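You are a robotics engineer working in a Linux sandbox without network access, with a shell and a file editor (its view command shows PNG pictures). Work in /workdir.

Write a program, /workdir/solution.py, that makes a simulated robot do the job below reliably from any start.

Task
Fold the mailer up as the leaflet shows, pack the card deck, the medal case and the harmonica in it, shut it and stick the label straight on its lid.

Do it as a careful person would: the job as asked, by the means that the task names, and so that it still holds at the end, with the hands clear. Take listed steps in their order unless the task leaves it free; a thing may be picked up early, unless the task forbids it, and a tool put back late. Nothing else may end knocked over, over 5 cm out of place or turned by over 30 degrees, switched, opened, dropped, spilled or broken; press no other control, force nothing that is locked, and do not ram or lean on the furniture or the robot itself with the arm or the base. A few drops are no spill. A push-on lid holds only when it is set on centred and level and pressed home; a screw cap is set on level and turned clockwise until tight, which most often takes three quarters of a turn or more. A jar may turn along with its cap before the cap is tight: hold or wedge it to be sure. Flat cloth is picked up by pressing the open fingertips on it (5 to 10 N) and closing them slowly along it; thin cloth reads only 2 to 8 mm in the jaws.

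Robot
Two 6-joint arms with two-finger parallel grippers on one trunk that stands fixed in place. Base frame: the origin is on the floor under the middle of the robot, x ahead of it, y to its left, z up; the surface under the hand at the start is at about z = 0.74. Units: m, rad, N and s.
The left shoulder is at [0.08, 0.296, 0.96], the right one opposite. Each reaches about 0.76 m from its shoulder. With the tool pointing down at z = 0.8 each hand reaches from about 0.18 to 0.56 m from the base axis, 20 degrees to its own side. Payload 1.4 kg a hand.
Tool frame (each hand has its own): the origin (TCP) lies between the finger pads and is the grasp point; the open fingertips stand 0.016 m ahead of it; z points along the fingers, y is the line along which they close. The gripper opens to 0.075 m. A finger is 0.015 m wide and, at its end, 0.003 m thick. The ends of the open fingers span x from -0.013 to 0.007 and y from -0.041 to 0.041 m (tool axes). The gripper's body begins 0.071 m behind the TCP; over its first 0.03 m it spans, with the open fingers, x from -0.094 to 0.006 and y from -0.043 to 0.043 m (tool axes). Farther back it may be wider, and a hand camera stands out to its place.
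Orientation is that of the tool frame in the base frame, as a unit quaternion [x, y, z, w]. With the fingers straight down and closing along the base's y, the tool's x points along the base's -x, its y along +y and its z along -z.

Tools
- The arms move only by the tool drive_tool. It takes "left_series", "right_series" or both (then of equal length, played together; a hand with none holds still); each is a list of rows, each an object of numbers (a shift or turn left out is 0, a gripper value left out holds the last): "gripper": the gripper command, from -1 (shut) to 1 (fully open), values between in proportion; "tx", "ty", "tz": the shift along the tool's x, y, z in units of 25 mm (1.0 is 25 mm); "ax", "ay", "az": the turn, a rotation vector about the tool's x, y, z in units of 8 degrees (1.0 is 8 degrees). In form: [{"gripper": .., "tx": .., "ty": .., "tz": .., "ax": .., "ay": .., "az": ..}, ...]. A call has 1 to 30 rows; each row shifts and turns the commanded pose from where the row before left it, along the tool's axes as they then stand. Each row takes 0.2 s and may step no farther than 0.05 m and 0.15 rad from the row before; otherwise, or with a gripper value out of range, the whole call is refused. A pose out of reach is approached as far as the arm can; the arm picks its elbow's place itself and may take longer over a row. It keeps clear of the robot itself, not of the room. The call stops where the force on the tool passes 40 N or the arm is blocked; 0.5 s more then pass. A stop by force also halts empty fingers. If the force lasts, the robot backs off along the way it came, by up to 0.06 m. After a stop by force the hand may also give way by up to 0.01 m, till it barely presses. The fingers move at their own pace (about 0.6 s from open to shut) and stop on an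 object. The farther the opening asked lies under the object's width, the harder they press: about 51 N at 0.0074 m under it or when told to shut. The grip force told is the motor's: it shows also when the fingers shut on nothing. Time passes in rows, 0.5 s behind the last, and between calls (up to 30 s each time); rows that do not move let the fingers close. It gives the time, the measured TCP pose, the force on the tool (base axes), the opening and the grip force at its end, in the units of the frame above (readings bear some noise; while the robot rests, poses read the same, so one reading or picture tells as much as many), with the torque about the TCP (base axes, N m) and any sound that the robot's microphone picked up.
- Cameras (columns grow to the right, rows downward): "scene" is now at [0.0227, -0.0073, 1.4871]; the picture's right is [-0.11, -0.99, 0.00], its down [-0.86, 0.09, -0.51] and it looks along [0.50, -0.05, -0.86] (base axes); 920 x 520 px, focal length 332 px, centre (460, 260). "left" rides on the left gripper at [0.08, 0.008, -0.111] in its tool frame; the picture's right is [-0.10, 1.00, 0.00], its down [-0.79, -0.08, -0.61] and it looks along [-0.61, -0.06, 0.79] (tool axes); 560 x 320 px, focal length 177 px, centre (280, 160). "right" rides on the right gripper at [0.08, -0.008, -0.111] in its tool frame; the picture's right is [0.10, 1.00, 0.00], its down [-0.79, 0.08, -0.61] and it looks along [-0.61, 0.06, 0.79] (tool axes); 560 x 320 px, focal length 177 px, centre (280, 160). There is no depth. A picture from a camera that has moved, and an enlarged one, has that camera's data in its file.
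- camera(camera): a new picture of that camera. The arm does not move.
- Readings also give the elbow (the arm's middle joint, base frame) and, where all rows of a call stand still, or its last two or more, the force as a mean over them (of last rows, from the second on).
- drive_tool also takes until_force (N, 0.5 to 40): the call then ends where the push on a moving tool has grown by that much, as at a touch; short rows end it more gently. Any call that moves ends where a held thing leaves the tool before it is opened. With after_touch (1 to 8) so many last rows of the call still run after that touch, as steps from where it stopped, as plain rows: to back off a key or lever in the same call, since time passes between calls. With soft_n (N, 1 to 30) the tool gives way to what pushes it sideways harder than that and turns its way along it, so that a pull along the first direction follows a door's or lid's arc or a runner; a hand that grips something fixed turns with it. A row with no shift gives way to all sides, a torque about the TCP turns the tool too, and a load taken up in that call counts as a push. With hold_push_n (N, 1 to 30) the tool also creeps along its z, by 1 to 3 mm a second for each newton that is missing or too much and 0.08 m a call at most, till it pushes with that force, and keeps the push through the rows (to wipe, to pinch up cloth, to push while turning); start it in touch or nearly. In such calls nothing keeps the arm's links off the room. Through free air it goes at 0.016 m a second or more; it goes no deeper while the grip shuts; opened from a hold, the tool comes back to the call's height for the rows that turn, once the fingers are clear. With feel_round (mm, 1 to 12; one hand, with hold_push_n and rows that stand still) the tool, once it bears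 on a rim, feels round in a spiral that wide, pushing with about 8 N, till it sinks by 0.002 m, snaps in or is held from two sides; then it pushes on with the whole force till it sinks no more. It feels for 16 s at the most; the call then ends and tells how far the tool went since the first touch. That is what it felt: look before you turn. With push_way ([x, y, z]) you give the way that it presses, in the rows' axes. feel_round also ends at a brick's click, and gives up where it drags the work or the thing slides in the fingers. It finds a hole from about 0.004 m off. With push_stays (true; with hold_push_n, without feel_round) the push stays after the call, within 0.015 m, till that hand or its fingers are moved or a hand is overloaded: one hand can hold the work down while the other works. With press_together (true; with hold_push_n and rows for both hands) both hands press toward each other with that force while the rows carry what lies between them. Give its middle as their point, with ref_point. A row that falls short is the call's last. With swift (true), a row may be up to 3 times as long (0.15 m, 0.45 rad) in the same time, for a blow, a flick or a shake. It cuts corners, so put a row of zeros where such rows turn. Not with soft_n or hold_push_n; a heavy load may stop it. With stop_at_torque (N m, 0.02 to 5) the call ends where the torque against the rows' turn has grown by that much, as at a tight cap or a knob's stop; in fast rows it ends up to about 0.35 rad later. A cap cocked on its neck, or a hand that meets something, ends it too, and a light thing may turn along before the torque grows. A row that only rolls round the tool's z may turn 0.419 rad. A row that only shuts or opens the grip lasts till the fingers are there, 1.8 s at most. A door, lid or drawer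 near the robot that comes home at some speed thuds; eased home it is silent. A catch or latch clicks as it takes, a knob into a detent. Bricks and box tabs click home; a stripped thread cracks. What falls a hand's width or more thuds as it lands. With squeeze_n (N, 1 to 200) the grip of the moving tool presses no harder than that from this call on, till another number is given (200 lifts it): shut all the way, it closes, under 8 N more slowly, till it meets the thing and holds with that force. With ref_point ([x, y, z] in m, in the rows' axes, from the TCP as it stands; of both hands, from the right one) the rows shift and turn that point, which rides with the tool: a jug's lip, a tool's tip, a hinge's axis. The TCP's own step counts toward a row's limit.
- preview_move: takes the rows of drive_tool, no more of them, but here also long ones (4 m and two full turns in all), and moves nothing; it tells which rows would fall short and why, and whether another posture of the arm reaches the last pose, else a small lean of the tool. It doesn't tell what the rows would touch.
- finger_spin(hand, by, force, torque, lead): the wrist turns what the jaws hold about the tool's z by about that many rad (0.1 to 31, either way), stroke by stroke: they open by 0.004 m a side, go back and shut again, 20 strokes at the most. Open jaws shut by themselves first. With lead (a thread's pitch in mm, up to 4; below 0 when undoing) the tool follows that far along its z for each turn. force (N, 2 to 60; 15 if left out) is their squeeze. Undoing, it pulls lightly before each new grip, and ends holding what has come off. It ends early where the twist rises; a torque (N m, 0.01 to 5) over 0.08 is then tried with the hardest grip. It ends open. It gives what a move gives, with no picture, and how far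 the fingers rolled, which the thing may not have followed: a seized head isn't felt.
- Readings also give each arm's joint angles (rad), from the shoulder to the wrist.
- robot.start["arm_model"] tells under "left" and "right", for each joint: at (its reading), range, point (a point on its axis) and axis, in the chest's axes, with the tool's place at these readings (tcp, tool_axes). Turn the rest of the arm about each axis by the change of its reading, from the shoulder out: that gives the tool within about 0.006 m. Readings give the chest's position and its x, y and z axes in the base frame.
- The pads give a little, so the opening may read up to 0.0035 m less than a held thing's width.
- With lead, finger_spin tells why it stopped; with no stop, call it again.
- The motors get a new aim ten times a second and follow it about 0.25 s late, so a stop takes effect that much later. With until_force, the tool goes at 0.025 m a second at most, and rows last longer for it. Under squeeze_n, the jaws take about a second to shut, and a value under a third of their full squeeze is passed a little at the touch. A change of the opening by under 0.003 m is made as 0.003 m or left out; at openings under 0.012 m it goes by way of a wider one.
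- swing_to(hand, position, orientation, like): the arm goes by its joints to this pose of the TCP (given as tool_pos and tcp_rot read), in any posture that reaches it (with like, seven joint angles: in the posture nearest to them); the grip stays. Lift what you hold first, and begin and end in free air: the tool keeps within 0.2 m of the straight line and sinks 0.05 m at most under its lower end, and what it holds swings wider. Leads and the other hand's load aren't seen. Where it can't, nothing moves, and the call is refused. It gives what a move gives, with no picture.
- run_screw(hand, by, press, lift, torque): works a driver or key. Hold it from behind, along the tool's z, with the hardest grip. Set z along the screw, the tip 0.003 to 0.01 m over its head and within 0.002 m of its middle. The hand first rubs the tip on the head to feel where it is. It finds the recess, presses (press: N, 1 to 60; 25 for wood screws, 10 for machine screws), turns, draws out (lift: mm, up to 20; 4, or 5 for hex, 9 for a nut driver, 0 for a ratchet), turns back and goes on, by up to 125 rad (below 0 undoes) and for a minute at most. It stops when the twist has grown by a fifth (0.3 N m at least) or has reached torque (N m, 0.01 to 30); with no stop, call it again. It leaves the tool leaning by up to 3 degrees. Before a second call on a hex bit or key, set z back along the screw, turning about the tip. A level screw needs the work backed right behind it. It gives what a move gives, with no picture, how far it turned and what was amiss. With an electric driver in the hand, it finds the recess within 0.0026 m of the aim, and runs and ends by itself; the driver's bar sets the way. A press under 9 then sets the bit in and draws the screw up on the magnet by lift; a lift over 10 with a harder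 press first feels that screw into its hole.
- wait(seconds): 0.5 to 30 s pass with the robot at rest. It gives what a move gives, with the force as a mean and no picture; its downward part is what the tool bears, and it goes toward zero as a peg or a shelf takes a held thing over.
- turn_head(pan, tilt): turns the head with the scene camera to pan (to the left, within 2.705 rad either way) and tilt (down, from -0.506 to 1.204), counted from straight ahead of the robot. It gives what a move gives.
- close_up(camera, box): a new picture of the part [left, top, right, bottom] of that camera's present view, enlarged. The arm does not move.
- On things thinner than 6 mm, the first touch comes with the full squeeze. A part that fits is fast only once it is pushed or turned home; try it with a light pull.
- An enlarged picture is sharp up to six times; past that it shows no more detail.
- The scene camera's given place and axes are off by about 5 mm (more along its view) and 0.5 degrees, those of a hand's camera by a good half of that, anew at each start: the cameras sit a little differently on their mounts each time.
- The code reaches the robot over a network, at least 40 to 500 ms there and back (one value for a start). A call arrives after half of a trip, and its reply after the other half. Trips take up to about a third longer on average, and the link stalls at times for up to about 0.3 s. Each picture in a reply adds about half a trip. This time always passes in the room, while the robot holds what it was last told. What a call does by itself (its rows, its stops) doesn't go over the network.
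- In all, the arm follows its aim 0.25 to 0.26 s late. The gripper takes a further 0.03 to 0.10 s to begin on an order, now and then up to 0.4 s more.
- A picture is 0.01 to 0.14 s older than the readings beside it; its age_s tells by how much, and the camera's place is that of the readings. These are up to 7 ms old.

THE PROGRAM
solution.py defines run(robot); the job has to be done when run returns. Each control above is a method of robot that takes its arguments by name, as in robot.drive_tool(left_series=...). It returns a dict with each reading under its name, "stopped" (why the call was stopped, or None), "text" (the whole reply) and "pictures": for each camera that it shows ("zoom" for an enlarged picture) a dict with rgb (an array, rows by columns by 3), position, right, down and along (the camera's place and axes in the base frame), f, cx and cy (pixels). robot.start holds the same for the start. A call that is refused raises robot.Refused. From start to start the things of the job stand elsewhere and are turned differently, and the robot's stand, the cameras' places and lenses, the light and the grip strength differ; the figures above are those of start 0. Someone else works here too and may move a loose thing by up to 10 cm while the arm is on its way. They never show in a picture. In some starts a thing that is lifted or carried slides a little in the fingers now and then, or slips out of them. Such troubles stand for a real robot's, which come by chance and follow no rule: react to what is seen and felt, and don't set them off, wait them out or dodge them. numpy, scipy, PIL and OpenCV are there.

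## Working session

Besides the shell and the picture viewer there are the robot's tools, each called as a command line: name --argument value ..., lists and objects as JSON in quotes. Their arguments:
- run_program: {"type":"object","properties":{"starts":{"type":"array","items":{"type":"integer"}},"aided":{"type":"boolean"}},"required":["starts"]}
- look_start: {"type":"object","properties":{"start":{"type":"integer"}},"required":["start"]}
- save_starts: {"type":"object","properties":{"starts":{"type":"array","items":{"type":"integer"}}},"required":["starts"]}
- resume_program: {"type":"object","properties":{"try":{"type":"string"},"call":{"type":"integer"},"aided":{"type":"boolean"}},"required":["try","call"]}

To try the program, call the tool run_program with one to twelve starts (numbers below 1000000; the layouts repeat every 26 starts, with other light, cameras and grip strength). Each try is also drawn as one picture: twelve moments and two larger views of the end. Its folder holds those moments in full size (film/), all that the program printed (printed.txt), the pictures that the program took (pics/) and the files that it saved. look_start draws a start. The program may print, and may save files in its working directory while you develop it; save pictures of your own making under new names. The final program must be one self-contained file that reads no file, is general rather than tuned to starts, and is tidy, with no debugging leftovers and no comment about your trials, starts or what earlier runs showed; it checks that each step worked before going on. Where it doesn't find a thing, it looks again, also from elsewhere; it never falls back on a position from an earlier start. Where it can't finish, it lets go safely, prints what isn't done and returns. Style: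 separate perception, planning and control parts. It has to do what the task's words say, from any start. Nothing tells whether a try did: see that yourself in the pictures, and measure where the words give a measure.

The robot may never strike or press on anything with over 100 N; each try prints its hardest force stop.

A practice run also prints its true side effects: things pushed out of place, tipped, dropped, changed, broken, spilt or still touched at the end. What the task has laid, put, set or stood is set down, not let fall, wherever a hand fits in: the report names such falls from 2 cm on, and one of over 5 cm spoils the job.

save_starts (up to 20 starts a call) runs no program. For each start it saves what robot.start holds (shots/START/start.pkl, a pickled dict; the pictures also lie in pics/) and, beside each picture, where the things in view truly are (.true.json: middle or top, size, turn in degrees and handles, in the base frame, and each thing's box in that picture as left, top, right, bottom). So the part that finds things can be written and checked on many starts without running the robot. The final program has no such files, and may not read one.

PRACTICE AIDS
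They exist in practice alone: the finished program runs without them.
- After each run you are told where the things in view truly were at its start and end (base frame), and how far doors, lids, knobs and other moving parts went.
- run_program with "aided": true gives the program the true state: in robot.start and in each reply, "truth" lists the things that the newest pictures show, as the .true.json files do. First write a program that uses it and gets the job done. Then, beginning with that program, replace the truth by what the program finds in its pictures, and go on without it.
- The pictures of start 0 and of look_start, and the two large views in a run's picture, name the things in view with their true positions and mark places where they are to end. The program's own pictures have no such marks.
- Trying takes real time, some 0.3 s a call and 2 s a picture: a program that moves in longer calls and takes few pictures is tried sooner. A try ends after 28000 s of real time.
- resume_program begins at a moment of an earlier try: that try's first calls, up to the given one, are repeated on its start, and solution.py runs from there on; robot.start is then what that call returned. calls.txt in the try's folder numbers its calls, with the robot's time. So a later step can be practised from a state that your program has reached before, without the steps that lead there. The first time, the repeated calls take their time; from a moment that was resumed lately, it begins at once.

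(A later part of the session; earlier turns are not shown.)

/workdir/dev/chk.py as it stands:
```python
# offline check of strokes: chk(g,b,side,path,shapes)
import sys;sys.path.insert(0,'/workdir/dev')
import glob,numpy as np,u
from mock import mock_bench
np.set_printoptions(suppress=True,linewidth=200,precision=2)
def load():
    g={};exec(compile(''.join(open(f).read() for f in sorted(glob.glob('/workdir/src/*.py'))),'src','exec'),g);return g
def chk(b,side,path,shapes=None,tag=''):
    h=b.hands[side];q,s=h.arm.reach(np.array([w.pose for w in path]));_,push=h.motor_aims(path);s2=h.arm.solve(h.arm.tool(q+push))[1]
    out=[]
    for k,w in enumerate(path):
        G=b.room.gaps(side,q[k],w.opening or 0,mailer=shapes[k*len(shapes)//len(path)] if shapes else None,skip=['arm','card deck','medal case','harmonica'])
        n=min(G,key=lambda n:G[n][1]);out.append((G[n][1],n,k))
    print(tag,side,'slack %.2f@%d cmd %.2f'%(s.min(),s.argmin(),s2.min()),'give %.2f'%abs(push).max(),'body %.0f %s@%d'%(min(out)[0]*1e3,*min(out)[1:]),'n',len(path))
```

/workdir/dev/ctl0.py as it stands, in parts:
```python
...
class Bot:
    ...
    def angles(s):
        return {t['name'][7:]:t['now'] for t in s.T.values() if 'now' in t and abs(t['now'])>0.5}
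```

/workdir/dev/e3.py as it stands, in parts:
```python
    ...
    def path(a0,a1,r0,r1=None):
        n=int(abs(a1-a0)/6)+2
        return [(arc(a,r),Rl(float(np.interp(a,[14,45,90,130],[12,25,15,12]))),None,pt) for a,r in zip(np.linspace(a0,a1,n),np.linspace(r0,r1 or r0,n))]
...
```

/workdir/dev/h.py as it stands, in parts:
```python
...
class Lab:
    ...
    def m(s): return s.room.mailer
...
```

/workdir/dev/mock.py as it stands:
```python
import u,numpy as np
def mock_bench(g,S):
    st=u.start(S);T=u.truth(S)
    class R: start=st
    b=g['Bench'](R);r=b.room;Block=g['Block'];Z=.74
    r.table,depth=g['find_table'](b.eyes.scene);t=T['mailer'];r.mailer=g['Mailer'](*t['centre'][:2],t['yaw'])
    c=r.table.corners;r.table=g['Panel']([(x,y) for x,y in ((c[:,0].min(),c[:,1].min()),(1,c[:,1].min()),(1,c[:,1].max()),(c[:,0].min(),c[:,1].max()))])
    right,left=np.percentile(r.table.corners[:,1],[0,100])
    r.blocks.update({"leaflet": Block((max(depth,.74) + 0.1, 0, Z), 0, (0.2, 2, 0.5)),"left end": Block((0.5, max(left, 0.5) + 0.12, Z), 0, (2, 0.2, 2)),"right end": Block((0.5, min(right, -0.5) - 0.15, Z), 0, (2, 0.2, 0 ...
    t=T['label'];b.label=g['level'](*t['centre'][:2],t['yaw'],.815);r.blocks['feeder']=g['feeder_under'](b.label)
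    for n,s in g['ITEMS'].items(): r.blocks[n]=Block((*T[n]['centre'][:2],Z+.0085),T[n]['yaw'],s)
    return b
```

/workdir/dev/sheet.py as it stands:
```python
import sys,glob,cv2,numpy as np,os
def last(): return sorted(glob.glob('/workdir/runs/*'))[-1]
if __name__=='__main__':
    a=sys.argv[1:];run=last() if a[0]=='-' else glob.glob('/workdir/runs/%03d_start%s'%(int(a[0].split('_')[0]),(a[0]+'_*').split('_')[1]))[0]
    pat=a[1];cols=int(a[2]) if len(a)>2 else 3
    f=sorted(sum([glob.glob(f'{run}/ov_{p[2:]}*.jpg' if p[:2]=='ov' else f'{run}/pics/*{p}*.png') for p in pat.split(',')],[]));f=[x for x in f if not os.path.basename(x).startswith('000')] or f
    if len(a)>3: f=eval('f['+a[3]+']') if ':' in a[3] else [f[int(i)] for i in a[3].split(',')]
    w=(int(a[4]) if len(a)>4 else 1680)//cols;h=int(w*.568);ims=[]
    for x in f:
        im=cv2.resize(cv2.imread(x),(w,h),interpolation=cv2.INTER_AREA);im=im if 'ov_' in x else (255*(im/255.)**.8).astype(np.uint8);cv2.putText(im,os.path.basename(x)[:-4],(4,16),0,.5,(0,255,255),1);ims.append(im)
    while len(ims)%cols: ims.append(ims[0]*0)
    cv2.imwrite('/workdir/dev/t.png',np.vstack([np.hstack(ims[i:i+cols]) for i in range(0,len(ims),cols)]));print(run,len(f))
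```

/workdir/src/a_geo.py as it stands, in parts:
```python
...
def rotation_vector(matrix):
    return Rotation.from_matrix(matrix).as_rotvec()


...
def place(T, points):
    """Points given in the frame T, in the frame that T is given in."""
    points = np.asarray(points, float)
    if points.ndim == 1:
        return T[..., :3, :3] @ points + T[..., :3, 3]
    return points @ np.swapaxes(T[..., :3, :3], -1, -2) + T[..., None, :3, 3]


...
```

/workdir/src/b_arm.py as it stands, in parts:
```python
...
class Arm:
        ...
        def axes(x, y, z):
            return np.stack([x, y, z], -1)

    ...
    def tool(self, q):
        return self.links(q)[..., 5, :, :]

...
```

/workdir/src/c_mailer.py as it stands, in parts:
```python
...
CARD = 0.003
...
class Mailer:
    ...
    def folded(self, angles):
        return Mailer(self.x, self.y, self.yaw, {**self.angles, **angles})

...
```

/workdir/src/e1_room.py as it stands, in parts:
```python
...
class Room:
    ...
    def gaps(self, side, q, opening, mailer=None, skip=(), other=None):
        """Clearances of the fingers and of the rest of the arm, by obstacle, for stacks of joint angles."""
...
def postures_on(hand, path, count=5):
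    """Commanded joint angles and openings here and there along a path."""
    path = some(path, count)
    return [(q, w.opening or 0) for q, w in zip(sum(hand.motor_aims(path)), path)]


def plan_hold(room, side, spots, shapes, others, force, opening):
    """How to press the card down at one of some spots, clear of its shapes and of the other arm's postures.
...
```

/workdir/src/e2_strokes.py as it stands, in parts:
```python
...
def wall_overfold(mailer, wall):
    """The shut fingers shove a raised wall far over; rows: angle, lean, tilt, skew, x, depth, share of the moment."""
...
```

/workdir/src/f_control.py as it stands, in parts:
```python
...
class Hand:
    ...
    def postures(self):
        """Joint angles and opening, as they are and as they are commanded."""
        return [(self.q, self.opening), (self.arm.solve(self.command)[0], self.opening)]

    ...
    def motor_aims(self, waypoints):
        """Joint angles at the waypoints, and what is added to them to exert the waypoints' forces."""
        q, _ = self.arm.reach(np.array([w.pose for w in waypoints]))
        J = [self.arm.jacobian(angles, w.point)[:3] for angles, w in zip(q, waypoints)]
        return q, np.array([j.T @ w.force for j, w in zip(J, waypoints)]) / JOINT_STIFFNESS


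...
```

```bash
cd /workdir && for s in 0 1 4 6 8 9 10 11 13 14 16 21; do echo "--- $s"; grep -E "SETBACK|GAVE|FAILED|STOP|REFUSED|NOWAY" runs/082_start$s/log.txt | cut -c1-150 | head -14; done
```

```text
--- 0
   STOP 212 stopped in row 16 (right hand): the arm was blocked (hand on something outside); the commanded pose is now the measured one
  SETBACK 212 a move was stopped: stopped in row 16 (right hand): the arm was blocked (hand on something outside); the commanded pose is now the measu
  SETBACK 254 the front wall does not stay up < fold_long_walls fold_wall_over fold_wall_over
  SETBACK 311 the front wall does not stay up < fold_long_walls fold_wall_over fold_wall_over
  SETBACK 367 the front wall does not stay up < fold_long_walls fold_wall_over fold_wall_over
  SETBACK 423 the front wall does not stay up < fold_long_walls fold_wall_over fold_wall_over
GAVE UP 5 the front wall does not stay up
--- 1
--- 4
  SETBACK 80 the blank cannot be dragged into place < _run_code <module> lay_blank
  SETBACK 86 the blank cannot be dragged into place < _run_code <module> lay_blank
  SETBACK 92 the blank cannot be dragged into place < _run_code <module> lay_blank
  SETBACK 98 the blank cannot be dragged into place < _run_code <module> lay_blank
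  SETBACK 104 the blank cannot be dragged into place < _run_code <module> lay_blank
GAVE UP 4 the blank cannot be dragged into place
--- 6
   REFUSED 452 swing_to it found no way there; nothing moved
  SETBACK 452 the right hand does not get there < stick_label send
--- 8
  SETBACK 183 the blank cannot be dragged into place < _run_code <module> lay_blank
  SETBACK 340 the jaws have missed the card < fold_side straighten_back_wall pinch
  SETBACK 365 the jaws have missed the card < fold_side straighten_back_wall pinch
  SETBACK 384 the jaws have missed the card < fold_side hold_box_at slide_box pinch
  SETBACK 400 the jaws have missed the card < fold_side hold_box_at slide_box pinch
  SETBACK 416 the jaws have missed the card < fold_side hold_box_at slide_box pinch
GAVE UP 6 the jaws have missed the card
--- 9
  SETBACK 216 the mailer does not lie as it should < fold_side hold_box_at slide_box look
--- 10
  SETBACK 231 the box cannot be held < fold_side hold_box_at
  SETBACK 270 the box cannot be held < fold_side hold_box_at
  SETBACK 309 the box cannot be held < fold_side hold_box_at
  SETBACK 348 the box cannot be held < fold_side hold_box_at
  SETBACK 387 the box cannot be held < fold_side hold_box_at
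GAVE UP 6 the box cannot be held
--- 11
  SETBACK 452 the label is not to be seen from the hand < <module> stick_label take_label
  SETBACK 499 the label is not to be seen from the hand < <module> stick_label take_label
  SETBACK 546 the label is not to be seen from the hand < <module> stick_label take_label
  SETBACK 593 the label is not to be seen from the hand < <module> stick_label take_label
--- 13
--- 14
--- 16
  SETBACK 203 the right hand has no clear way < fold_side fold_ear tr travel
   NOWAY slack -0.06 [ 0.24 -0.22  2.17  1.08  1.61  0.06] [-0.07  1.38  0.48  1.6   2.11 -1.67] 0.0602
  SETBACK 222 the right hand has no clear way < fold_side fold_ear tr travel
   NOWAY slack -0.06 [ 0.24 -0.22  2.17  1.08  1.61  0.06] [-0.07  1.38  0.48  1.6   2.11 -1.67] 0.0602
  SETBACK 241 the right hand has no clear way < fold_side fold_ear tr travel
   NOWAY slack -0.08 [ 0.24 -0.22  2.17  1.08  1.61  0.06] [-0.07  1.4   0.44  1.62  2.11 -1.67] 0.0602
  SETBACK 260 the right hand has no clear way < fold_side fold_ear tr travel
   NOWAY slack -0.10 [ 0.24 -0.22  2.17  1.08  1.61  0.06] [-0.07  1.42  0.41  1.63  2.11 -1.67] 0.0602
  SETBACK 279 the right hand has no clear way < fold_side fold_ear tr travel
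   NOWAY slack -0.06 [ 0.24 -0.22  2.17  1.08  1.61  0.06] [-0.07  1.39  0.48  1.6   2.11 -1.67] 0.0602
GAVE UP 6 the right hand has no clear way
--- 21
   STOP 390 stopped in row 6 (right hand): the held thing left the tool; the commanded pose is now the measured one
  SETBACK 390 a move was stopped: stopped in row 6 (right hand): the held thing left the tool; the commanded pose is now the measured one < tuck_in se
```

```bash
cd /workdir && cat dev/lg; grep -v "TEXT" runs/082_start0/log.txt | sed -n '/CHECKPOINT 5 /,$p' | grep -vE "^ +[0-9]+ (flick_up|press|release|back_off|let_go)" | cut -c1-130 | head -70
```

```text
#!/bin/bash
# dev/lg run_start from to
sed -n "/$2/,/${3:-ZZZZ}/p" runs/0$1/log.txt | cut -c1-${4:-170}
CHECKPOINT 5 158 pics 45 t 376 cpu 31
== 5 fold the long walls
  plan_hold  right F18 o0 m25
   163 free_wing r at(-17 -4 -2) miss(-3 4 3) F(-0 3 -18) w0
  LOOK 171 0.448 0.096 -42.7 e-4,-0,+0.3 w0.07 BW=6(6) LID=-1
  plan_hold  right F16 o0 m25
   179 go_under l at(-104 226 -0) miss(-0 1 2) F(-0 -0 1) w40
   181 go_under l at(-104 38 251) miss(-0 1 -1) F(-0 -1 1) w40
  LOOK 186 0.447 0.095 -43.2 e-4,+0,-0.2 w0.06 B=7 FW=10(14) BW=8(7)
  plan_hold  right F18 o0 m25
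   192 go_under l at(-105 223 3) miss(1 1 0) F(1 0 -1) w40
   193 go_under l at(-105 75 153) miss(1 3 1) F(0 -1 -0) w40
  LOOK 196 0.447 0.095 -43.1 e-4,+0,-0.1 w0.05 FW=13(14) BW=32(31)
CHECKPOINT 5_fron 197 pics 51 t 487 cpu 38
  plan_hold  left F19 o0 m25
   204 go_under r at(39 -125 1) miss(1 -0 0) F(0 0 -1) w0
   205 go_under r at(37 -19 33) miss(3 5 4) F(0 5 -7) w0
  LOOK 209 0.447 0.095 -42.8 e-5,-0,+0.2 w0.07 FW=82(83)
CHECKPOINT 5_back 209 pics 53 t 539 cpu 41
  plan_hold  right F19 o60 m11
   STOP 212 stopped in row 16 (right hand): the arm was blocked (hand on something outside); the commanded pose is now the measure
  SETBACK 212 a move was stopped: stopped in row 16 (right hand): the arm was blocked (hand on something outside); the commanded p
  LOOK 223 0.447 0.096 -42.9 e-4,+1,+0.1 w0.05 B=0 FW=67 BW=31 LID=-1
  LOOK 224 0.447 0.096 -42.9 e-4,+0,+0.1 w0.05 B=0 FW=67 BW=31 LID=-0
  LOOK 225 0.446 0.096 -42.9 e-4,+1,+0.1 w0.05 B=0 FW=67 BW=31 LID=-1
  LOOK 226 0.447 0.096 -42.9 e-4,+1,+0.1 w0.05 B=0 FW=67 BW=31 LID=-0
CHECKPOINT 5_fron 226 pics 58 t 575 cpu 46
  plan_hold  left F19 o0 m25
   233 go_under r at(38 -104 34) miss(2 0 0) F(0 1 -1) w0
   234 go_under r at(30 -11 22) miss(10 -3 16) F(-0 0 -1) w0
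  LOOK 238 0.446 0.096 -43.1 e-5,+1,-0.1 w0.08 FW=68(70)
   241 go_under r at(40 -104 35) miss(0 0 -0) F(0 0 -1) w0
   242 go_under r at(30 -12 22) miss(10 -2 15) F(-0 -0 -0) w0
  LOOK 246 0.446 0.096 -43.0 e-5,+0,-0.0 w0.08 FW=67(68)
   249 go_under r at(39 -104 35) miss(1 -0 -0) F(0 0 -1) w0
   250 go_under r at(30 -11 22) miss(10 -3 15) F(-0 -0 -0) w0
  LOOK 254 0.446 0.095 -43.0 e-5,+0,-0.0 w0.07 FW=67(69)
  SETBACK 254 the front wall does not stay up < fold_long_walls fold_wall_over fold_wall_over
  LOOK 264 0.449 0.098 -43.0 e-9,-6,-0.0 w0.09 B=31 FW=70(69) BW=30 LID=2
  LOOK 265 0.448 0.098 -43.1 e-10,-6,-0.1 w0.07 B=31 FW=34(69) BW=30 LID=1
  LOOK 266 0.448 0.098 -43.1 e-10,-6,-0.1 w0.07 B=31 FW=33(69) BW=30 LID=2
  LOOK 267 0.449 0.098 -43.1 e-9,-6,-0.1 w0.08 B=31 FW=34(69) BW=29 LID=2
  LOOK 268 0.449 0.098 -43.1 e-10,-6,-0.1 w0.06 B=31 FW=34(69) BW=29 LID=2
  LOOK 269 0.448 0.098 -43.1 e-10,-6,-0.1 w0.06 B=31 FW=34(69) BW=29 LID=1
  LOOK 270 0.448 0.098 -43.2 e-10,-6,-0.2 w0.08 B=31 FW=34(69) BW=30 LID=1
  LOOK 271 0.448 0.098 -43.1 e-10,-6,-0.1 w0.07 B=31 FW=34(69) BW=30 LID=1
  LOOK 272 0.448 0.098 -43.1 e-10,-6,-0.1 w0.07 B=31 FW=33(69) BW=30 LID=1
  LOOK 273 0.449 0.098 -43.0 e-9,-6,-0.0 w0.08 B=31 FW=34(69) BW=29 LID=2
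  LOOK 274 0.448 0.098 -43.1 e-10,-6,-0.1 w0.06 B=31 FW=33(69) BW=30 LID=1
  LOOK 275 0.448 0.098 -43.1 e-10,-6,-0.1 w0.06 B=31 FW=33(69) BW=30 LID=1
  LOOK 276 0.449 0.098 -43.0 e-9,-6,-0.0 w0.09 B=30 FW=34(69) BW=28 LID=3
  LOOK 277 0.448 0.098 -43.2 e-10,-6,-0.2 w0.07 B=31 FW=34(69) BW=30 LID=2
  LOOK 278 0.448 0.098 -43.2 e-10,-6,-0.2 w0.07 B=31 FW=33(69) BW=30 LID=2
  LOOK 279 0.449 0.098 -43.1 e-9,-6,-0.1 w0.09 B=30 FW=35(69) BW=28 LID=2
  LOOK 280 0.448 0.098 -43.2 e-10,-6,-0.2 w0.07 B=31 FW=34(69) BW=30 LID=2
  LOOK 281 0.448 0.098 -43.1 e-10,-6,-0.1 w0.07 B=31 FW=33(69) BW=30 LID=1
  LOOK 282 0.448 0.098 -43.1 e-10,-6,-0.1 w0.07 B=31 FW=33(69) BW=30 LID=1
CHECKPOINT 5_fron 282 pics 84 t 727 cpu 76
  plan_hold  left F19 o0 m25
  LOOK 287 0.447 0.097 -43.0 e-5,-0,+0.0 w0.19 FW=32(69) BW=30(30) LID=1(0)
   290 go_under r at(40 -121 8) miss(0 0 1) F(-0 -0 -0) w0
   291 go_under r at(31 -11 21) miss(9 -2 16) F(-0 -0 -0) w0
  LOOK 295 0.447 0.097 -43.0 e-5,-0,-0.0 w0.06 FW=65(66)
   298 go_under r at(38 -105 33) miss(2 -0 0) F(0 1 -1) w0
   299 go_under r at(30 -12 23) miss(10 -2 14) F(-0 -0 -1) w0
  LOOK 303 0.447 0.097 -43.1 e-5,-0,-0.1 w0.06 FW=67(68)
   306 go_under r at(39 -103 33) miss(1 -1 1) F(-0 -0 0) w0
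   307 go_under r at(31 -12 22) miss(9 -2 15) F(-0 0 -1) w0
  LOOK 311 0.446 0.097 -43.1 e-6,+0,-0.1 w0.07 FW=68(69)
  SETBACK 311 the front wall does not stay up < fold_long_walls fold_wall_over fold_wall_over
```

```bash
cd /workdir && sed -n 60,125p src/e2_strokes.py; grep -hE "go_under r|LOOK.*FW=(7|8)" runs/082_start{1,6,9,13}/log.txt | awk 'NR<0'; for s in 1 6 9 13 14 21; do sed -n '/CHECKPOINT 5_fron/,/CHECKPOINT 5_back/p' runs/082_start$s/log.txt | grep -E "go_under|LOOK" | tail -2; done; grep TEXT runs/082_start0/log.txt | sed -n 1,12p | cut -c1-200; python3 dev/sheet.py 082_start0 ov 2 0:0 1400 2>/dev/null; ls runs/082_start0 | head -40
```

```text
    for shape in shapes:
        frames = shape.frames()
        normal = frames["back wall"][:3, 2]
        slope = np.degrees(np.arctan2(normal @ inward, normal[2]))
        lean, push, skew = (np.interp(slope, [10, 25, 45, 62, 90], column) for column in (
            [26, 34, 32, 28, 28], [1.5, 1, 0.5, 0, 0], [24, 24, 24, 19, 7]))
        axes = turned(normal, skew) @ hand_axes(inward, lean, camera, 33)
        depth = np.clip(edge_height(shape, "back wall") - 0.002, 0.005, 0.02)
        tip = past_edge(frames[panel], edge, EY, leaning(inward, lean), depth)
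        spoke = tip - place(frames[wall], PANELS[wall].hinge + edge[0] * EX)
        moment = YIELD_MOMENT * min(1.2, (shape.angles[wall] - shapes[0].angles[wall]) / 14)
        force = moment * np.cross(spoke, camera) / (spoke @ spoke) - push * (unit(spoke) + 0.36 * camera)
        path.append(Waypoint(axes, tip, fingertip(axes, -inward, 0.04) + CORNER, 0.04, force))
    return path


def raising(mailer):
    return [mailer.folded({"back wall": angle}) for angle in np.arange(max(mailer.angles["back wall"], 0), 86, 4)]


def rocking(mailer):
    """The shapes of the blank as it is rocked up by its wing; the back crease gives meanwhile."""
    front, back = max(mailer.angles["front wall"], 0), max(mailer.angles["back wall"], 0)
    return [mailer.folded({"back wall": back + (10 + back) * min(1, (angle - front) / 14)}).on_front_wall(angle)
            for angle in np.arange(front, 60, 3)]


def wall_overfold(mailer, wall):
    """The shut fingers shove a raised wall far over; rows: angle, lean, tilt, skew, x, depth, share of the moment."""
    (panel, (x, y)), crease = EDGES[wall], PANELS[wall]
    inward, camera = mailer.way(*-crease.outward), mailer.way(SIGN[WALL_HANDS[wall]], 0, 0)
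    if wall == "back wall":
        rows = onward((mailer.angles[wall], 32, 33, 20, -0.112, 0.022, 0), [
            (55, 32, 33, 18, -0.11, 0.022, 0.7), (76, 32, 31, 8, -0.106, 0.022, 0.8), (98, 32, 25, 0, -0.09, 0.05, 1),
            (126, 30, 15, 0, -0.06, 0.116, 1.1), (140, 22, 5, 0, -0.05, 0.116, 1.4), (142, 22, 5, 0, -0.05, 0.116, 2.3)])
    else:
        rows = onward((mailer.angles[wall] * 0.7, 35, 0, 0, x, 0.018, 0), [
            (80, 32, 0, 0, x, 0.016, 0.8), (140, 30, 0, 0, x, 0.014, 1.4), (142, 30, 0, 0, x, 0.014, 2.5)])
    path = []
    for angle, lean, tilt, skew, x, depth, share in ramp(rows, 5):
        frames = mailer.folded({wall: angle}).frames()
        axes = turned(frames[wall][:3, 2], skew) @ hand_axes(inward, lean, camera, tilt)
        tip = past_edge(frames[panel], (x, y), crease.outward, leaning(inward, lean - 17), depth)
        tip[2] = max(tip[2], TABLE_Z + 0.003)
        lever = (place(inverse(frames[wall]), tip) - crease.hinge) @ crease.outward
        path.append(Waypoint(axes, tip, fingertip(axes, inward, 0.006) + CORNER * min(tilt / 10, 1), 0,
                             frames[wall][:3, 2] * YIELD_MOMENT * share / lever))
    return path


def wall_pinch(mailer, side, force=0, tilt=42):
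    """A hand's hold on the top of the front wall, by which it moves the box or holds it down."""
    T = mailer.frames()["front wall"]
    axes = aimed(T[:3, 1], mailer.way(SIGN[side], 0, 0)) @ turned(EY, -tilt)
    return Waypoint(axes, place(T, [SIGN[side] * 0.055, -0.1195, 0]), (0, 0, 0), 0, -force * EZ)


def ear_touches(mailer, ear, top):
    """Touches that swing an ear round; they are low, so that the wall gives way little."""
    crease, start = PANELS[ear], mailer.angles[ear]
    spot = np.array([0.139 * crease.outward[0], 0.074 if crease.parent == "back wall" else -0.074, -CARD / 2])
    touches = []
    for angle in np.r_[start - 18, np.linspace(start, top, 19)]:
        giving = np.interp(angle, [0, 90, 140], [0, 3, 4]) * (crease.parent == "back wall")
        shape = mailer.folded({ear: angle, "back wall": mailer.angles["back wall"] + giving})
        T = shape.frames()[ear]
   138 go_under r at(41 -14 37) miss(-1 1 0) F(0 6 -8) w0
  LOOK 142 0.412 0.000 -41.9 e-8,+12,+0.1 w0.02 FW=84(83)
   165 go_under r at(40 -16 36) miss(-0 2 2) F(-0 5 -6) w0
  LOOK 169 0.406 0.002 -44.0 e+4,-10,-0.0 w0.04 FW=81(82)
   193 go_under r at(39 -14 36) miss(1 -0 1) F(0 6 -8) w0
  LOOK 197 0.413 0.006 -41.9 e-4,-8,+0.1 w0.02 FW=84(83)
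   171 go_under r at(39 -7 40) miss(1 -7 -3) F(-0 4 -6) w0
  LOOK 175 0.417 0.023 -39.5 e-9,-2,-0.5 w0.07 FW=83(82)
   154 go_under r at(39 -14 36) miss(1 0 2) F(0 5 -7) w0
  LOOK 158 0.402 0.009 -45.1 e+5,-3,-0.1 w0.02 FW=81(82)
   139 go_under r at(39 -14 37) miss(1 0 1) F(-0 5 -7) w0
  LOOK 143 0.423 0.049 -42.0 e+8,+0,+1.0 w0.03 FW=83(83)
   TEXT 212 stopped in row 16 (right hand): the arm was blocked (hand on something outside); the commanded pose is now the measured one
   TEXT 219 left hand out of reach, approached as far as the arm can: row 6 (row 6: joint 4 at its end (1 is at the shoulder); short by 0.005 m and 0.017 rad)
calls.txt
cp_3.pkl
cp_4.pkl
cp_5.pkl
cp_5_back.pkl
cp_5_fron.pkl
film
film.png
log.txt
ov_171_0.jpg
ov_171_1.jpg
ov_186_0.jpg
ov_186_1.jpg
ov_196_0.jpg
ov_196_1.jpg
ov_209_0.jpg
ov_209_1.jpg
ov_223_0.jpg
ov_224_0.jpg
ov_225_0.jpg
ov_226_0.jpg
ov_238_0.jpg
ov_238_1.jpg
ov_246_0.jpg
ov_246_1.jpg
ov_254_0.jpg
ov_254_1.jpg
ov_264_0.jpg
ov_265_0.jpg
ov_266_0.jpg
ov_267_0.jpg
ov_268_0.jpg
ov_269_0.jpg
ov_270_0.jpg
ov_271_0.jpg
ov_272_0.jpg
ov_273_0.jpg
ov_274_0.jpg
ov_275_0.jpg
ov_276_0.jpg
```

```bash
cd /workdir && cat dev/sheet.py; python3 - <<'E'
import cv2,numpy as np
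d='runs/082_start0/'
ims=[cv2.resize(cv2.imread(d+f),(700,396)) for f in ('ov_209_0.jpg','ov_223_0.jpg','ov_238_0.jpg','ov_238_1.jpg')]
cv2.imwrite('dev/t.png',np.vstack([np.hstack(ims[:2]),np.hstack(ims[2:])]))
E
sed -n 209,226p runs/082_start0/calls.txt | cut -c1-150; ls runs/082_start0/film
```

```text
import sys,glob,cv2,numpy as np,os
def last(): return sorted(glob.glob('/workdir/runs/*'))[-1]
if __name__=='__main__':
    a=sys.argv[1:];run=last() if a[0]=='-' else glob.glob('/workdir/runs/%03d_start%s'%(int(a[0].split('_')[0]),(a[0]+'_*').split('_')[1]))[0]
    pat=a[1];cols=int(a[2]) if len(a)>2 else 3
    f=sorted(sum([glob.glob(f'{run}/ov_{p[2:]}*.jpg' if p[:2]=='ov' else f'{run}/pics/*{p}*.png') for p in pat.split(',')],[]));f=[x for x in f if not os.path.basename(x).startswith('000')] or f
    if len(a)>3: f=eval('f['+a[3]+']') if ':' in a[3] else [f[int(i)] for i in a[3].split(',')]
    w=(int(a[4]) if len(a)>4 else 1680)//cols;h=int(w*.568);ims=[]
    for x in f:
        im=cv2.resize(cv2.imread(x),(w,h),interpolation=cv2.INTER_AREA);im=im if 'ov_' in x else (255*(im/255.)**.8).astype(np.uint8);cv2.putText(im,os.path.basename(x)[:-4],(4,16),0,.5,(0,255,255),1);ims.append(im)
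    while len(ims)%cols: ims.append(ims[0]*0)
    cv2.imwrite('/workdir/dev/t.png',np.vstack([np.hstack(ims[i:i+cols]) for i in range(0,len(ims),cols)]));print(run,len(f))
209 539.6 s camera
210 547.7 s drive_tool
211 548.8 s swing_to
212 553.3 s drive_tool
213 555.8 s drive_tool
214 557.7 s drive_tool
215 559.3 s drive_tool
216 561.2 s drive_tool
217 565.5 s drive_tool
218 569.8 s drive_tool
219 571.8 s drive_tool
220 572.9 s swing_to
221 575.0 s drive_tool
222 575.4 s camera
223 575.9 s close_up
224 577.7 s close_up
225 579.4 s close_up
226 581.0 s close_up
00_0s.png
01_55s.png
02_96s.png
03_153s.png
04_233s.png
05_342s.png
06_468s.png
07_642s.png
08_767s.png
09_908s.png
10_1081s.png
11_1258s.png
```

View /workdir/dev/t.png

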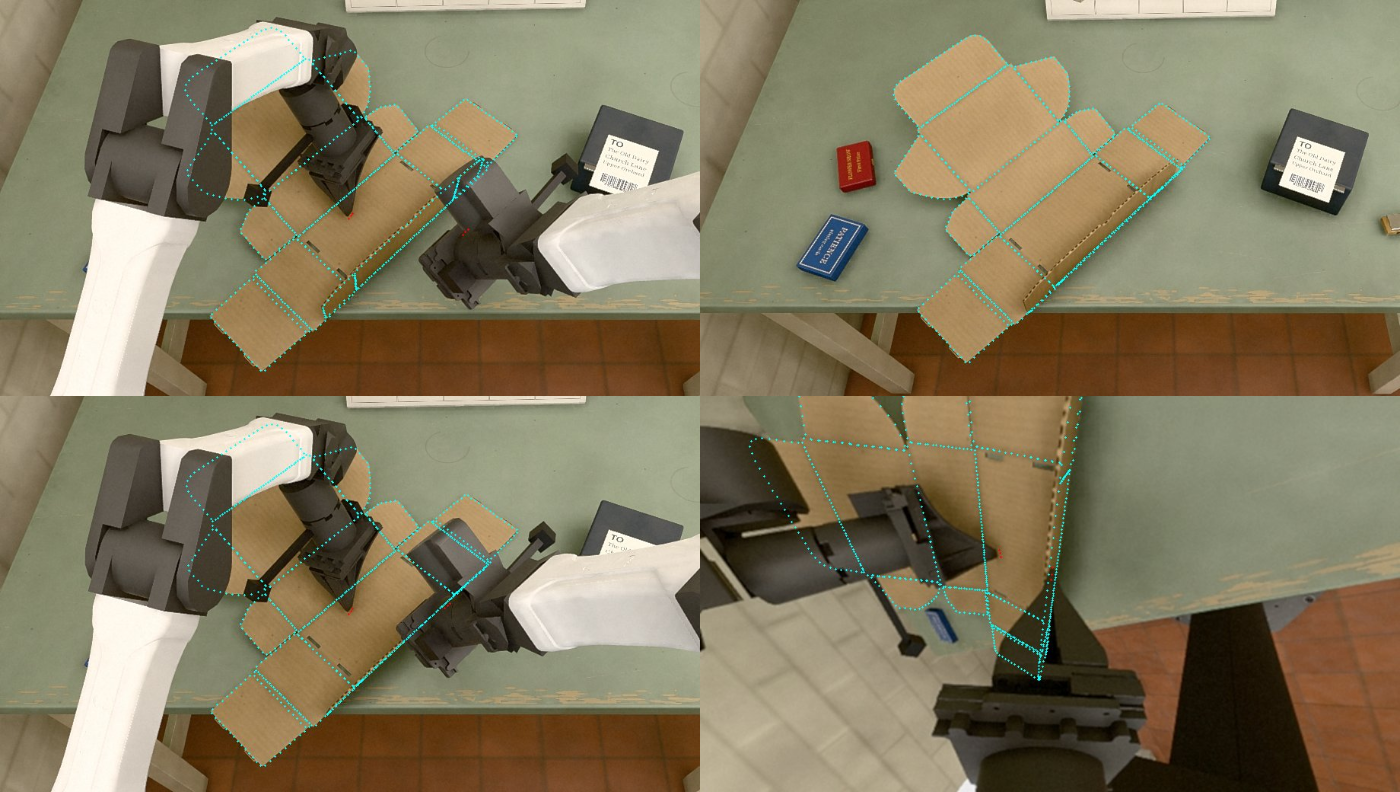

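```bash
cd /workdir && cat > dev/cp.py <<'E'
# load a checkpoint's bench offline:  g,b=bench('082_start0','5_back')
import sys;sys.path.insert(0,'/workdir/dev')
from chk import *
import pickle
def bench(run,name,g=None):
    g=g or load()
    def thaw(o,memo):
        if isinstance(o,dict): return {k:thaw(v,memo) for k,v in o.items()}
        if isinstance(o,list): return [thaw(v,memo) for v in o]
        if isinstance(o,tuple) and len(o) and isinstance(o[0],str) and o[0][0]=='@':
            if o[0]=='@robot': return None
            if o[0]=='@obj':
                x=memo[o[1]]=object.__new__(g[o[2]]);vars(x).update(thaw(o[3],memo))
            return memo[o[1]]
        return o
    return g,thaw(pickle.load(open(f'/workdir/runs/{run}/cp_{name}.pkl','rb'))['bench'],{})
E
cat > dev/q26.py <<'E'
from cp import *
g=load();globals().update(g)
for s in (0,1,6,9,13,14,21,8,10,16):
    _,b=bench(f'082_start{s}','5_back',g);m=b.mailer;wall='back wall'
    shapes=[m.folded({wall:a}) for a in np.linspace(m.angles[wall],142,10)]
    spots=place(m.pose,[(x,y,CARD/2) for x,y in [(0.18, 0), (0.195, 0), (0.21, 0), (0.19, 0.015)]])
    others=postures_on(b.hands['left'],wall_overfold(m,wall))+b.hands['left'].postures()
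    h,mg=plan_hold(b.room,'right',spots,shapes,others,19,.06);H=b.hands['right'];q,p=H.motor_aims([h]);A,B=H.arm.tool(q[0]),H.arm.tool(q[0]+p[0])
    print(s,h.target,'m%.0f'%(mg*1e3),'off',1e3*(B-A)[:3,3],'turn %.2f'%np.linalg.norm(rotation_vector(A[:3,:3].T@B[:3,:3])),p[0],h.axes[:,2],{k:(round(1e3*float(a)),round(1e3*float(c))) for k,(a,c) in b.room.gaps('right',q[0],.06).items() if min(a,c)<.03 and k not in('table','mailer')})
E
python3 dev/q26.py; grep -l "blocked" runs/0[6-8]*/log.txt
```

```text
0 [ 0.6  -0.05  0.74] m11 off [-86.57 -41.75 -98.79] turn 0.37 [ 0.    0.14  0.08  0.15 -0.03  0.  ] [ 0.38  0.32 -0.87] {'feeder': (106, 18), 'body': (365, 29)}
1 [ 0.57 -0.14  0.74] m10 off [-68.72 -20.58 -75.59] turn 0.27 [ 0.    0.12  0.07  0.08 -0.01 -0.  ] [ 0.26  0.22 -0.94] {}
6 [ 0.56 -0.14  0.74] m11 off [-71.35 -24.01 -72.05] turn 0.28 [ 0.    0.12  0.07  0.09  0.   -0.  ] [ 0.26  0.22 -0.94] {}
9 [ 0.57 -0.13  0.74] m11 off [-80.29 -31.92 -79.61] turn 0.32 [ 0.    0.12  0.07  0.12 -0.06 -0.  ] [ 0.25  0.43 -0.87] {'feeder': (27, 32)}
13 [ 0.58 -0.11  0.74] m9 off [-81.84 -31.29 -83.68] turn 0.33 [ 0.    0.13  0.07  0.12 -0.03  0.  ] [ 0.38  0.32 -0.87] {'feeder': (74, 23)}
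14 [ 0.55 -0.14  0.74] m13 off [-44.95 -15.1  -66.62] turn 0.18 [0.   0.12 0.06 0.01 0.   0.  ] [ 0.13  0.11 -0.98] {}
21 [ 0.57 -0.08  0.74] m-0 off [-88.74 -43.85 -87.11] turn 0.38 [ 0.    0.12  0.07  0.18 -0.11  0.01] [ 0.32  0.56 -0.77] {'feeder': (11, 33)}
8 [ 0.57 -0.09  0.74] m9 off [-72.83 -32.85 -83.3 ] turn 0.31 [ 0.    0.13  0.07  0.11 -0.02  0.  ] [ 0.26  0.22 -0.94] {}
10 [ 0.57 -0.02  0.74] m9 off [-82.31 -47.75 -91.76] turn 0.36 [ 0.    0.13  0.08  0.15 -0.02  0.  ] [ 0.38  0.32 -0.87] {'feeder': (88, 9)}
16 [ 0.58 -0.13  0.74] m12 off [-70.45 -27.99 -78.88] turn 0.29 [ 0.    0.12  0.07  0.09 -0.08  0.01] [ 0.25  0.43 -0.87] {}
runs/077_start16/log.txt
runs/077_start7/log.txt
runs/082_start0/log.txt
```

```bash
cd /workdir && sed -n '/^def ramp/,$p' src/e5_layout.py | head -5; cat src/e5_layout.py | sed -n 1,200p; dev/lg 82_start4 "== 3" "SETBACK" 140
```

```text
# ======================================================================
# Planning: where things go
# ======================================================================

def outward(arm, points):
    return unit((points - arm.base) * [1, 1, 0])


def poking(arm, points, lean=20):
    """Tool axes in the arm's own plane, leant away from the shoulder."""
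    return aimed(leaning(outward(arm, points), lean), -outward(arm, points))


def plan_sightings(room, side, mount, count):
    """Joint angles from which pictures of the flat blank tell most about the arm's errors."""
    arm, random, tries = room.hands[side].arm, np.random.default_rng(0), 2500
    tips = random.uniform([0.24, -0.3, TABLE_Z + 0.14], [0.58, 0.3, TABLE_Z + 0.22], (tries, 3)) + 0.3 * arm.base * EY
    ways = turned(EZ, random.uniform(0, 360, (2, tries))) @ EX
    poses = frame(aimed(leaning(ways[0], random.uniform(0, 60, tries)), ways[1]), tips)
    q, slack = arm.reach(poses)
    low_q, low_slack = arm.reach(frame(poses[:, :3, :3], tips - 0.13 * EZ))
    q, low_q = q[slack > 0.2], low_q[low_slack > 0.1][:200]
    gaps = room.gaps(side, q, WIDE_OPEN)
    q = q[(np.minimum(*gaps["table"]) > 0.115) & (np.min([np.minimum(*pair) for pair in gaps.values()], 0) > 0.04)]
    cameras, information = arm.true_tool(q) @ mount, []
    for camera in cameras:
        points, _, rates = outline_from(camera[:3, 3], room.mailer)
        x, y, z = place(inverse(camera), points).T
        seen = rates[(np.abs(x) < 1.4 * z) & (y > -0.8 * z) & (y < 0.3 * z) & (points[:, 0] > 0.2)]
        information.append(seen.T @ seen / 0.006 ** 2 * (len(seen) > 60) + np.eye(6))
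    white, nudges = whitening(arm, q, mount, np.array(information)), 1e-3 * np.diag(ERROR_SPREAD)
    rates = white @ np.stack([camera_nudges(arm, q, mount, arm.errors + d, cameras) for d in nudges], -1) / 1e-3
    gains = np.swapaxes(rates, 1, 2) @ rates
    tip_rates = np.stack([place(arm.true_tool(low_q, arm.errors + d) - arm.true_tool(low_q), TIP) for d in nudges], -1)
    tip_rates = tip_rates.reshape(-1, len(nudges))
    known, chosen = np.eye(len(nudges)), []
    for _ in range(count):
        best = np.argmin(np.sum(np.linalg.inv(known + gains) * (tip_rates.T @ tip_rates), axis=(1, 2)))
        known = known + gains[best]
        chosen.append(q[best])
        q, gains = np.delete(q, best, 0), np.delete(gains, best, 0)
    tour = [room.hands[side].aim]
    while chosen:
        tour.append(chosen.pop(np.argmin([np.abs(angles - tour[-1]).max() for angles in chosen])))
    return tour[1:]


def tool_margin(room, side, poses, opening, skip=()):
    """How freely the arm takes these tool poses (m): its reach, and its gaps to all but the table and the other arm."""
    q, slack = room.hands[side].arm.reach(poses.reshape(-1, 4, 4))
    margin = np.minimum(np.minimum(slack * 0.08, 0.02), room.hands[side].from_barred(q))
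    live = margin > -0.005
    if live.any():
        gaps = room.gaps(side, q[live], opening, skip=[*skip, "arm"])
        del gaps["table"]
        margin[live] = np.minimum(margin[live], np.min([np.minimum(*pair) for pair in gaps.values()], axis=0))
    return margin.reshape(poses.shape[:-2])


def fixed_gap(room, points):
    return np.min([block.distance(points) for name, block in room.blocks.items() if name not in ITEMS], axis=0)


def choose_station(room, wanted, footprint, work, turns):
    """The pose nearest to a wanted one where the mailer's footprint and the hands' paths for some work find room."""
    shifts = np.stack(np.meshgrid(np.arange(-0.06, 0.04, 0.015), np.arange(-0.03, 0.2, 0.015), turns), -1).reshape(-1, 3)
    numbers = wanted.numbers()[:3] + shifts
    poses = level(*numbers.T, wanted.pose[2, 3])
    tips = place(inverse(wanted.pose), [w.target for _, path in work for w in path])
    support = place(poses, np.r_[tips[tips[:, 2] < 0.005], PANELS["base"].corners])
    lack = np.maximum(0.02 - fixed_gap(room, place(poses, footprint)).min(1), 0)
    lack += np.maximum(room.table.outside(support).max(1) + 0.015, 0)
    for side, path in work:
        tools = poses[:, None] @ inverse(wanted.pose) @ np.array([w.pose for w in some(path, min(len(path), 5))])
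        margin = tool_margin(room, side, tools, path[0].opening, ["mailer", *ITEMS])
        lack += np.maximum(0.012 - margin.min(1), 0)
    cost = 20 * lack + np.linalg.norm(shifts * [1.5, 1, 0.003], axis=1)
    return wanted.moved(*numbers[np.argmin(cost)])


def walls_work(mailer):
    lifted = mailer.folded({"back wall": 35})
    return [("left", flick(mailer, "back wall", 6)), ("left", wing_lift(raising(mailer), "back wall")),
            ("left", wing_lift(rocking(mailer), "front wall")), ("left", wall_overfold(lifted, "back wall")),
            ("right", wall_overfold(lifted.folded({"front wall": 20}), "front wall"))]


def side_work(mailer, side):
    return [(side, flick(mailer, side + " outer wall", 4)), (side, side_roll(mailer, side)),
            (side, side_clasp(rolled(mailer, side, 50, 48, 110), side)), (side, side_closing(mailer, side)),
            (OTHER[side], [wall_pinch(mailer, OTHER[side])])]


def plan_stations(room):
    """Where the mailer is to lie for its long walls, each side and its lid; and the ground that this work covers."""
    upright = {"back wall": 88, "front wall": 88}
    sides = spots_on([side + part for side in SIDES for part in ROLL] + ["base"], 0.01)
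    swept = np.concatenate([spots_on(PANELS, 0.01)] + [sides @ turned(EZ, turn).T for turn in (-13, -26, -39)])
    stations, covered = {}, []
    for name, wanted, footprint, work in (
            ("walls", Mailer(0.413, 0.002, -51), swept, walls_work),
            ("right", Mailer(0.425, 0, -90).folded(upright), sides, lambda mailer: side_work(mailer, "right")),
            ("left", Mailer(0.425, 0, -90).folded(upright), sides[sides[:, 0] < 0.1], lambda mailer: side_work(mailer, "left")),
            ("lid", Mailer(0.425, 0, -90).folded(upright), PANELS["base"].corners, lid_work)):
        turns = np.arange(-2, 3) * (5 if name == "lid" else 10)
        stations[name] = station = choose_station(room, wanted, footprint, work(wanted), turns)
        tips = np.array([place(w.pose, TIP) for _, path in work(station) for w in path])
        covered += [place(station.pose, footprint), *(tips[tips[:, 2] < TABLE_Z + 0.03] + 0.03 * way for way in (EX, -EX, EY, -EY))]
    return stations, np.concatenate(covered)


def plan_label(room, label):
    """A grip on the label, its bends for taking and for laying it, and where the shut box is to stand for that."""
    def best_bend(stroke, bends):
        paths = [sum(stroke(bend), []) for bend in bends]
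        poses = np.array([[w.pose for w in path] for path in paths])
        margins = np.minimum(tool_margin(room, "right", poses, 0.01, ["mailer", "feeder", *ITEMS]).min(1), 0.012)
        merits = margins - 0.0002 * np.abs(np.array(bends) - bends[0])
        return merits.max(), bends[np.argmax(merits)]

    plans = []
    for grip in ((-30, -1), (-15, -1), (30, 1), (15, 1), (0, 1)):
        taking = best_bend(lambda bend: label_taking(label, grip, bend), (36, 28, 44, 52))
        for box in (room.mailer, *(room.mailer.moved(*pose) for pose in ((0.43, 0, -90), (0.44, 0, -68), (0.44, 0.04, -65)))):
            laying = best_bend(lambda bend: label_laying(box, grip, bend), (28, 36, 44))
            crowding = max(0.07 - fixed_gap(room, place(box.pose, spots_on(["base"], 0.02))).min(), 0)
            plans.append((taking[0] + laying[0] - 0.004 * (box is not room.mailer) - 0.3 * crowding, grip, taking[1], laying[1], box))
    return max(plans, key=lambda plan: plan[0])[1:]


def stages_to(mailer, goal):
    """Poses of the mailer, close together, on the straight way to a goal."""
    change = np.r_[goal.x - mailer.x, goal.y - mailer.y, wrap(goal.yaw - mailer.yaw)]
    count = int(np.max(np.abs(change) / [0.015, 0.015, 4])) + 2
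    return [mailer.moved(*(mailer.numbers()[:3] + change * share)) for share in np.linspace(0, 1, count)]


def plan_box_grip(room, side, stages):
    """The hand and the tilt of a hold that takes the box through some stages; the usual hold of `side` if it will do."""
    def margin(grip):
        hand, tilt = grip
        path = [wall_pinch(stage, hand, tilt=tilt) for stage in stages]
        ends = [w.drawn_back(0.05) for w in (path[0], path[-1])]
        held = ["front wall", "left front ear", "right front ear"]
        return min(tool_margin(room, hand, np.array([w.pose for w in path + ends]), 0.03, ["mailer"]).min(),
                   tool_margin(room, hand, np.array([path[0].pose, ends[0].pose]), 0.03, held).min() + 0.005, 0.006)

    return max([(hand, tilt) for tilt in (42, 25, 5) for hand in (side, OTHER[side])], key=margin)


def is_near(mailer, goal, distance=0.015, turn=5):
    return np.linalg.norm(mailer.pose[:2, 3] - goal.pose[:2, 3]) < distance and abs(wrap(mailer.yaw - goal.yaw)) < turn


def plan_slide(room, mailer, goal):
    """Poses, close together, by way of which the flat blank slides to a goal clear of things."""
    random, tries, middle = np.random.default_rng(0), 400, np.array([0, 0.052, 0])
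    turn = wrap(goal.yaw - mailer.yaw)
    begin, end = (np.tile(np.r_[m.point(*middle)[:2], mailer.yaw], (tries, 1)) for m in (mailer, goal))
    end[:, 2] += turn - 360 * np.sign(turn) * (np.arange(tries) % 4 == 3)
    via = begin + (end - begin) * random.random((tries, 1))
    via[1:, :2] += random.normal(0, 0.07, (tries - 1, 2))
    scale = np.array([1, 1, 0.004])
    legs = [np.linalg.norm((b - a) * scale, axis=1) for a, b in ((begin, via), (via, end))]

    def poses_along(k, counts):
        rows = np.concatenate([np.linspace(begin[k], via[k], counts[0], endpoint=False), np.linspace(via[k], end[k], counts[1])])
        return level(*np.moveaxis(rows, -1, 0), mailer.pose[2, 3]) @ frame(origin=-middle)

    outlines = place(poses_along(slice(None), (10, 11)), OUTLINE[::3])
    cost = legs[0] + legs[1] + 5 * np.maximum(0.36 - via[:, 0], 0)
    for name, block in room.blocks.items():
        lack = np.maximum(0.03 - block.distance(outlines).min(-1), 0).mean(0)
        cost += lack * (15 if name in ITEMS else 300)
    best = np.argmin(cost)
    poses = poses_along(best, (int(legs[0][best] / 0.02) + 1, int(legs[1][best] / 0.02) + 2))
    return [mailer.moved(*T[:2, 3], yaw_of(T)) for T in poses]


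def plan_drag(room, stages):
    """Tracks for two fingertips, far apart on the flat card, that drag it through as many stages as they can."""
    lying = stages[0].lying()
    spots = spots_on(lying, 0.045, 0.014)
    tracks = place(np.array([stage.pose for stage in stages]), spots).swapaxes(0, 1)
    lasts, postures = {}, {}
    for side, hand in room.hands.items():
        axes = poking(hand.arm, tracks)
        poses = frame(axes, tracks - axes @ TIP)
        postures[side] = hand.arm.reach(poses.reshape(-1, 4, 4))[0].reshape(len(spots), -1, 6)
        free = (tool_margin(room, side, poses, 0, ["mailer"]) > 0.015) & (room.table.outside(tracks) < -0.015)
        lasts[side] = np.cumprod(free, axis=1).sum(1) - 1
    last = np.minimum(lasts["left"][:, None], lasts["right"])
    span = np.linalg.norm(spots[:, None] - spots, axis=-1)
    merit = np.where(last > 0, last / (len(stages) - 1) * np.clip((span - 0.1) / 0.2, 0, 1) ** 2 + 0.1 * span, 0)
    for i, j in zip(*np.unravel_index(np.argsort(-merit, axis=None)[:np.sum(merit > 0)], merit.shape)):
        if all(room.robot_margin("left", postures["left"][i, k], [(postures["right"][j, k], 0)]) > 0.035
               for k in some(range(last[i, j] + 1), 4)):
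            return {"left": tracks[i, :last[i, j] + 1], "right": tracks[j, :last[i, j] + 1]}
== 3 make room for the mailer
  find_item  card deck (0.49 0.13) 24 s0.63
  find_item  card deck (0.49 0.13) 24 s0.93
  find_item  medal case (0.26 0.16) 28 s0.82
  find_item  medal case (0.26 0.16) 31 s0.92
  find_item  harmonica (0.34 -0.53) 58 s0.87
  find_item  harmonica (0.34 -0.53) 61 s0.78
  plan_stations  (0.41 0.00 -41.00) (0.42 0.00 -90.00) (0.42 0.00 -90.00) (0.42 0.00 -95.00)
  plan_transfer  card deck left m20 to (0.44 0.32)
  find_item  card deck (0.49 0.13) 26 s0.67
    58 pick_up l at(-406 102 10) miss(1 1 1) F(-0 -0 0) w75
    59 grip l at(-405 102 10) miss(1 1 2) F(-0 0 -0) w56
    60 move_item l at(-406 101 37) miss(2 2 5) F(0 -0 2) w56
    63 move_item l at(-569 -12 19) miss(-1 5 3) F(-0 1 -2) w56
    64 move_item l at(-569 -11 10) miss(-1 4 2) F(-0 1 -4) w56
    65 move_item l at(-571 -7 48) miss(0 0 -1) F(-0 0 0) w68
  move_item 53 card deck 
  plan_transfer  medal case left m19 to (0.32 0.36)
  find_item  medal case (0.25 0.16) 30 s0.76
    69 pick_up l at(-363 -135 9) miss(-1 2 0) F(-0 -0 -0) w75
    70 grip l at(-364 -135 7) miss(-0 2 1) F(-0 0 0) w50
    71 move_item l at(-364 -132 38) miss(1 -1 1) F(-0 0 1) w50
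    74 move_item l at(-571 -135 17) miss(1 2 2) F(-0 0 1) w50
    75 move_item l at(-572 -134 7) miss(2 1 1) F(0 0 -2) w50
    76 move_item l at(-572 -134 42) miss(1 1 1) F(-0 0 1) w62
  move_item 65 medal case 
CHECKPOINT 4 76 pics 31 t 150 cpu 18
== 4 lay the blank ready
  measure_blank 79 0.266 -0.223 -108.5 w0.02
  plan_drag  None
  SETBACK 80 the blank cannot be dragged into place < _run_code <module> lay_blank
```

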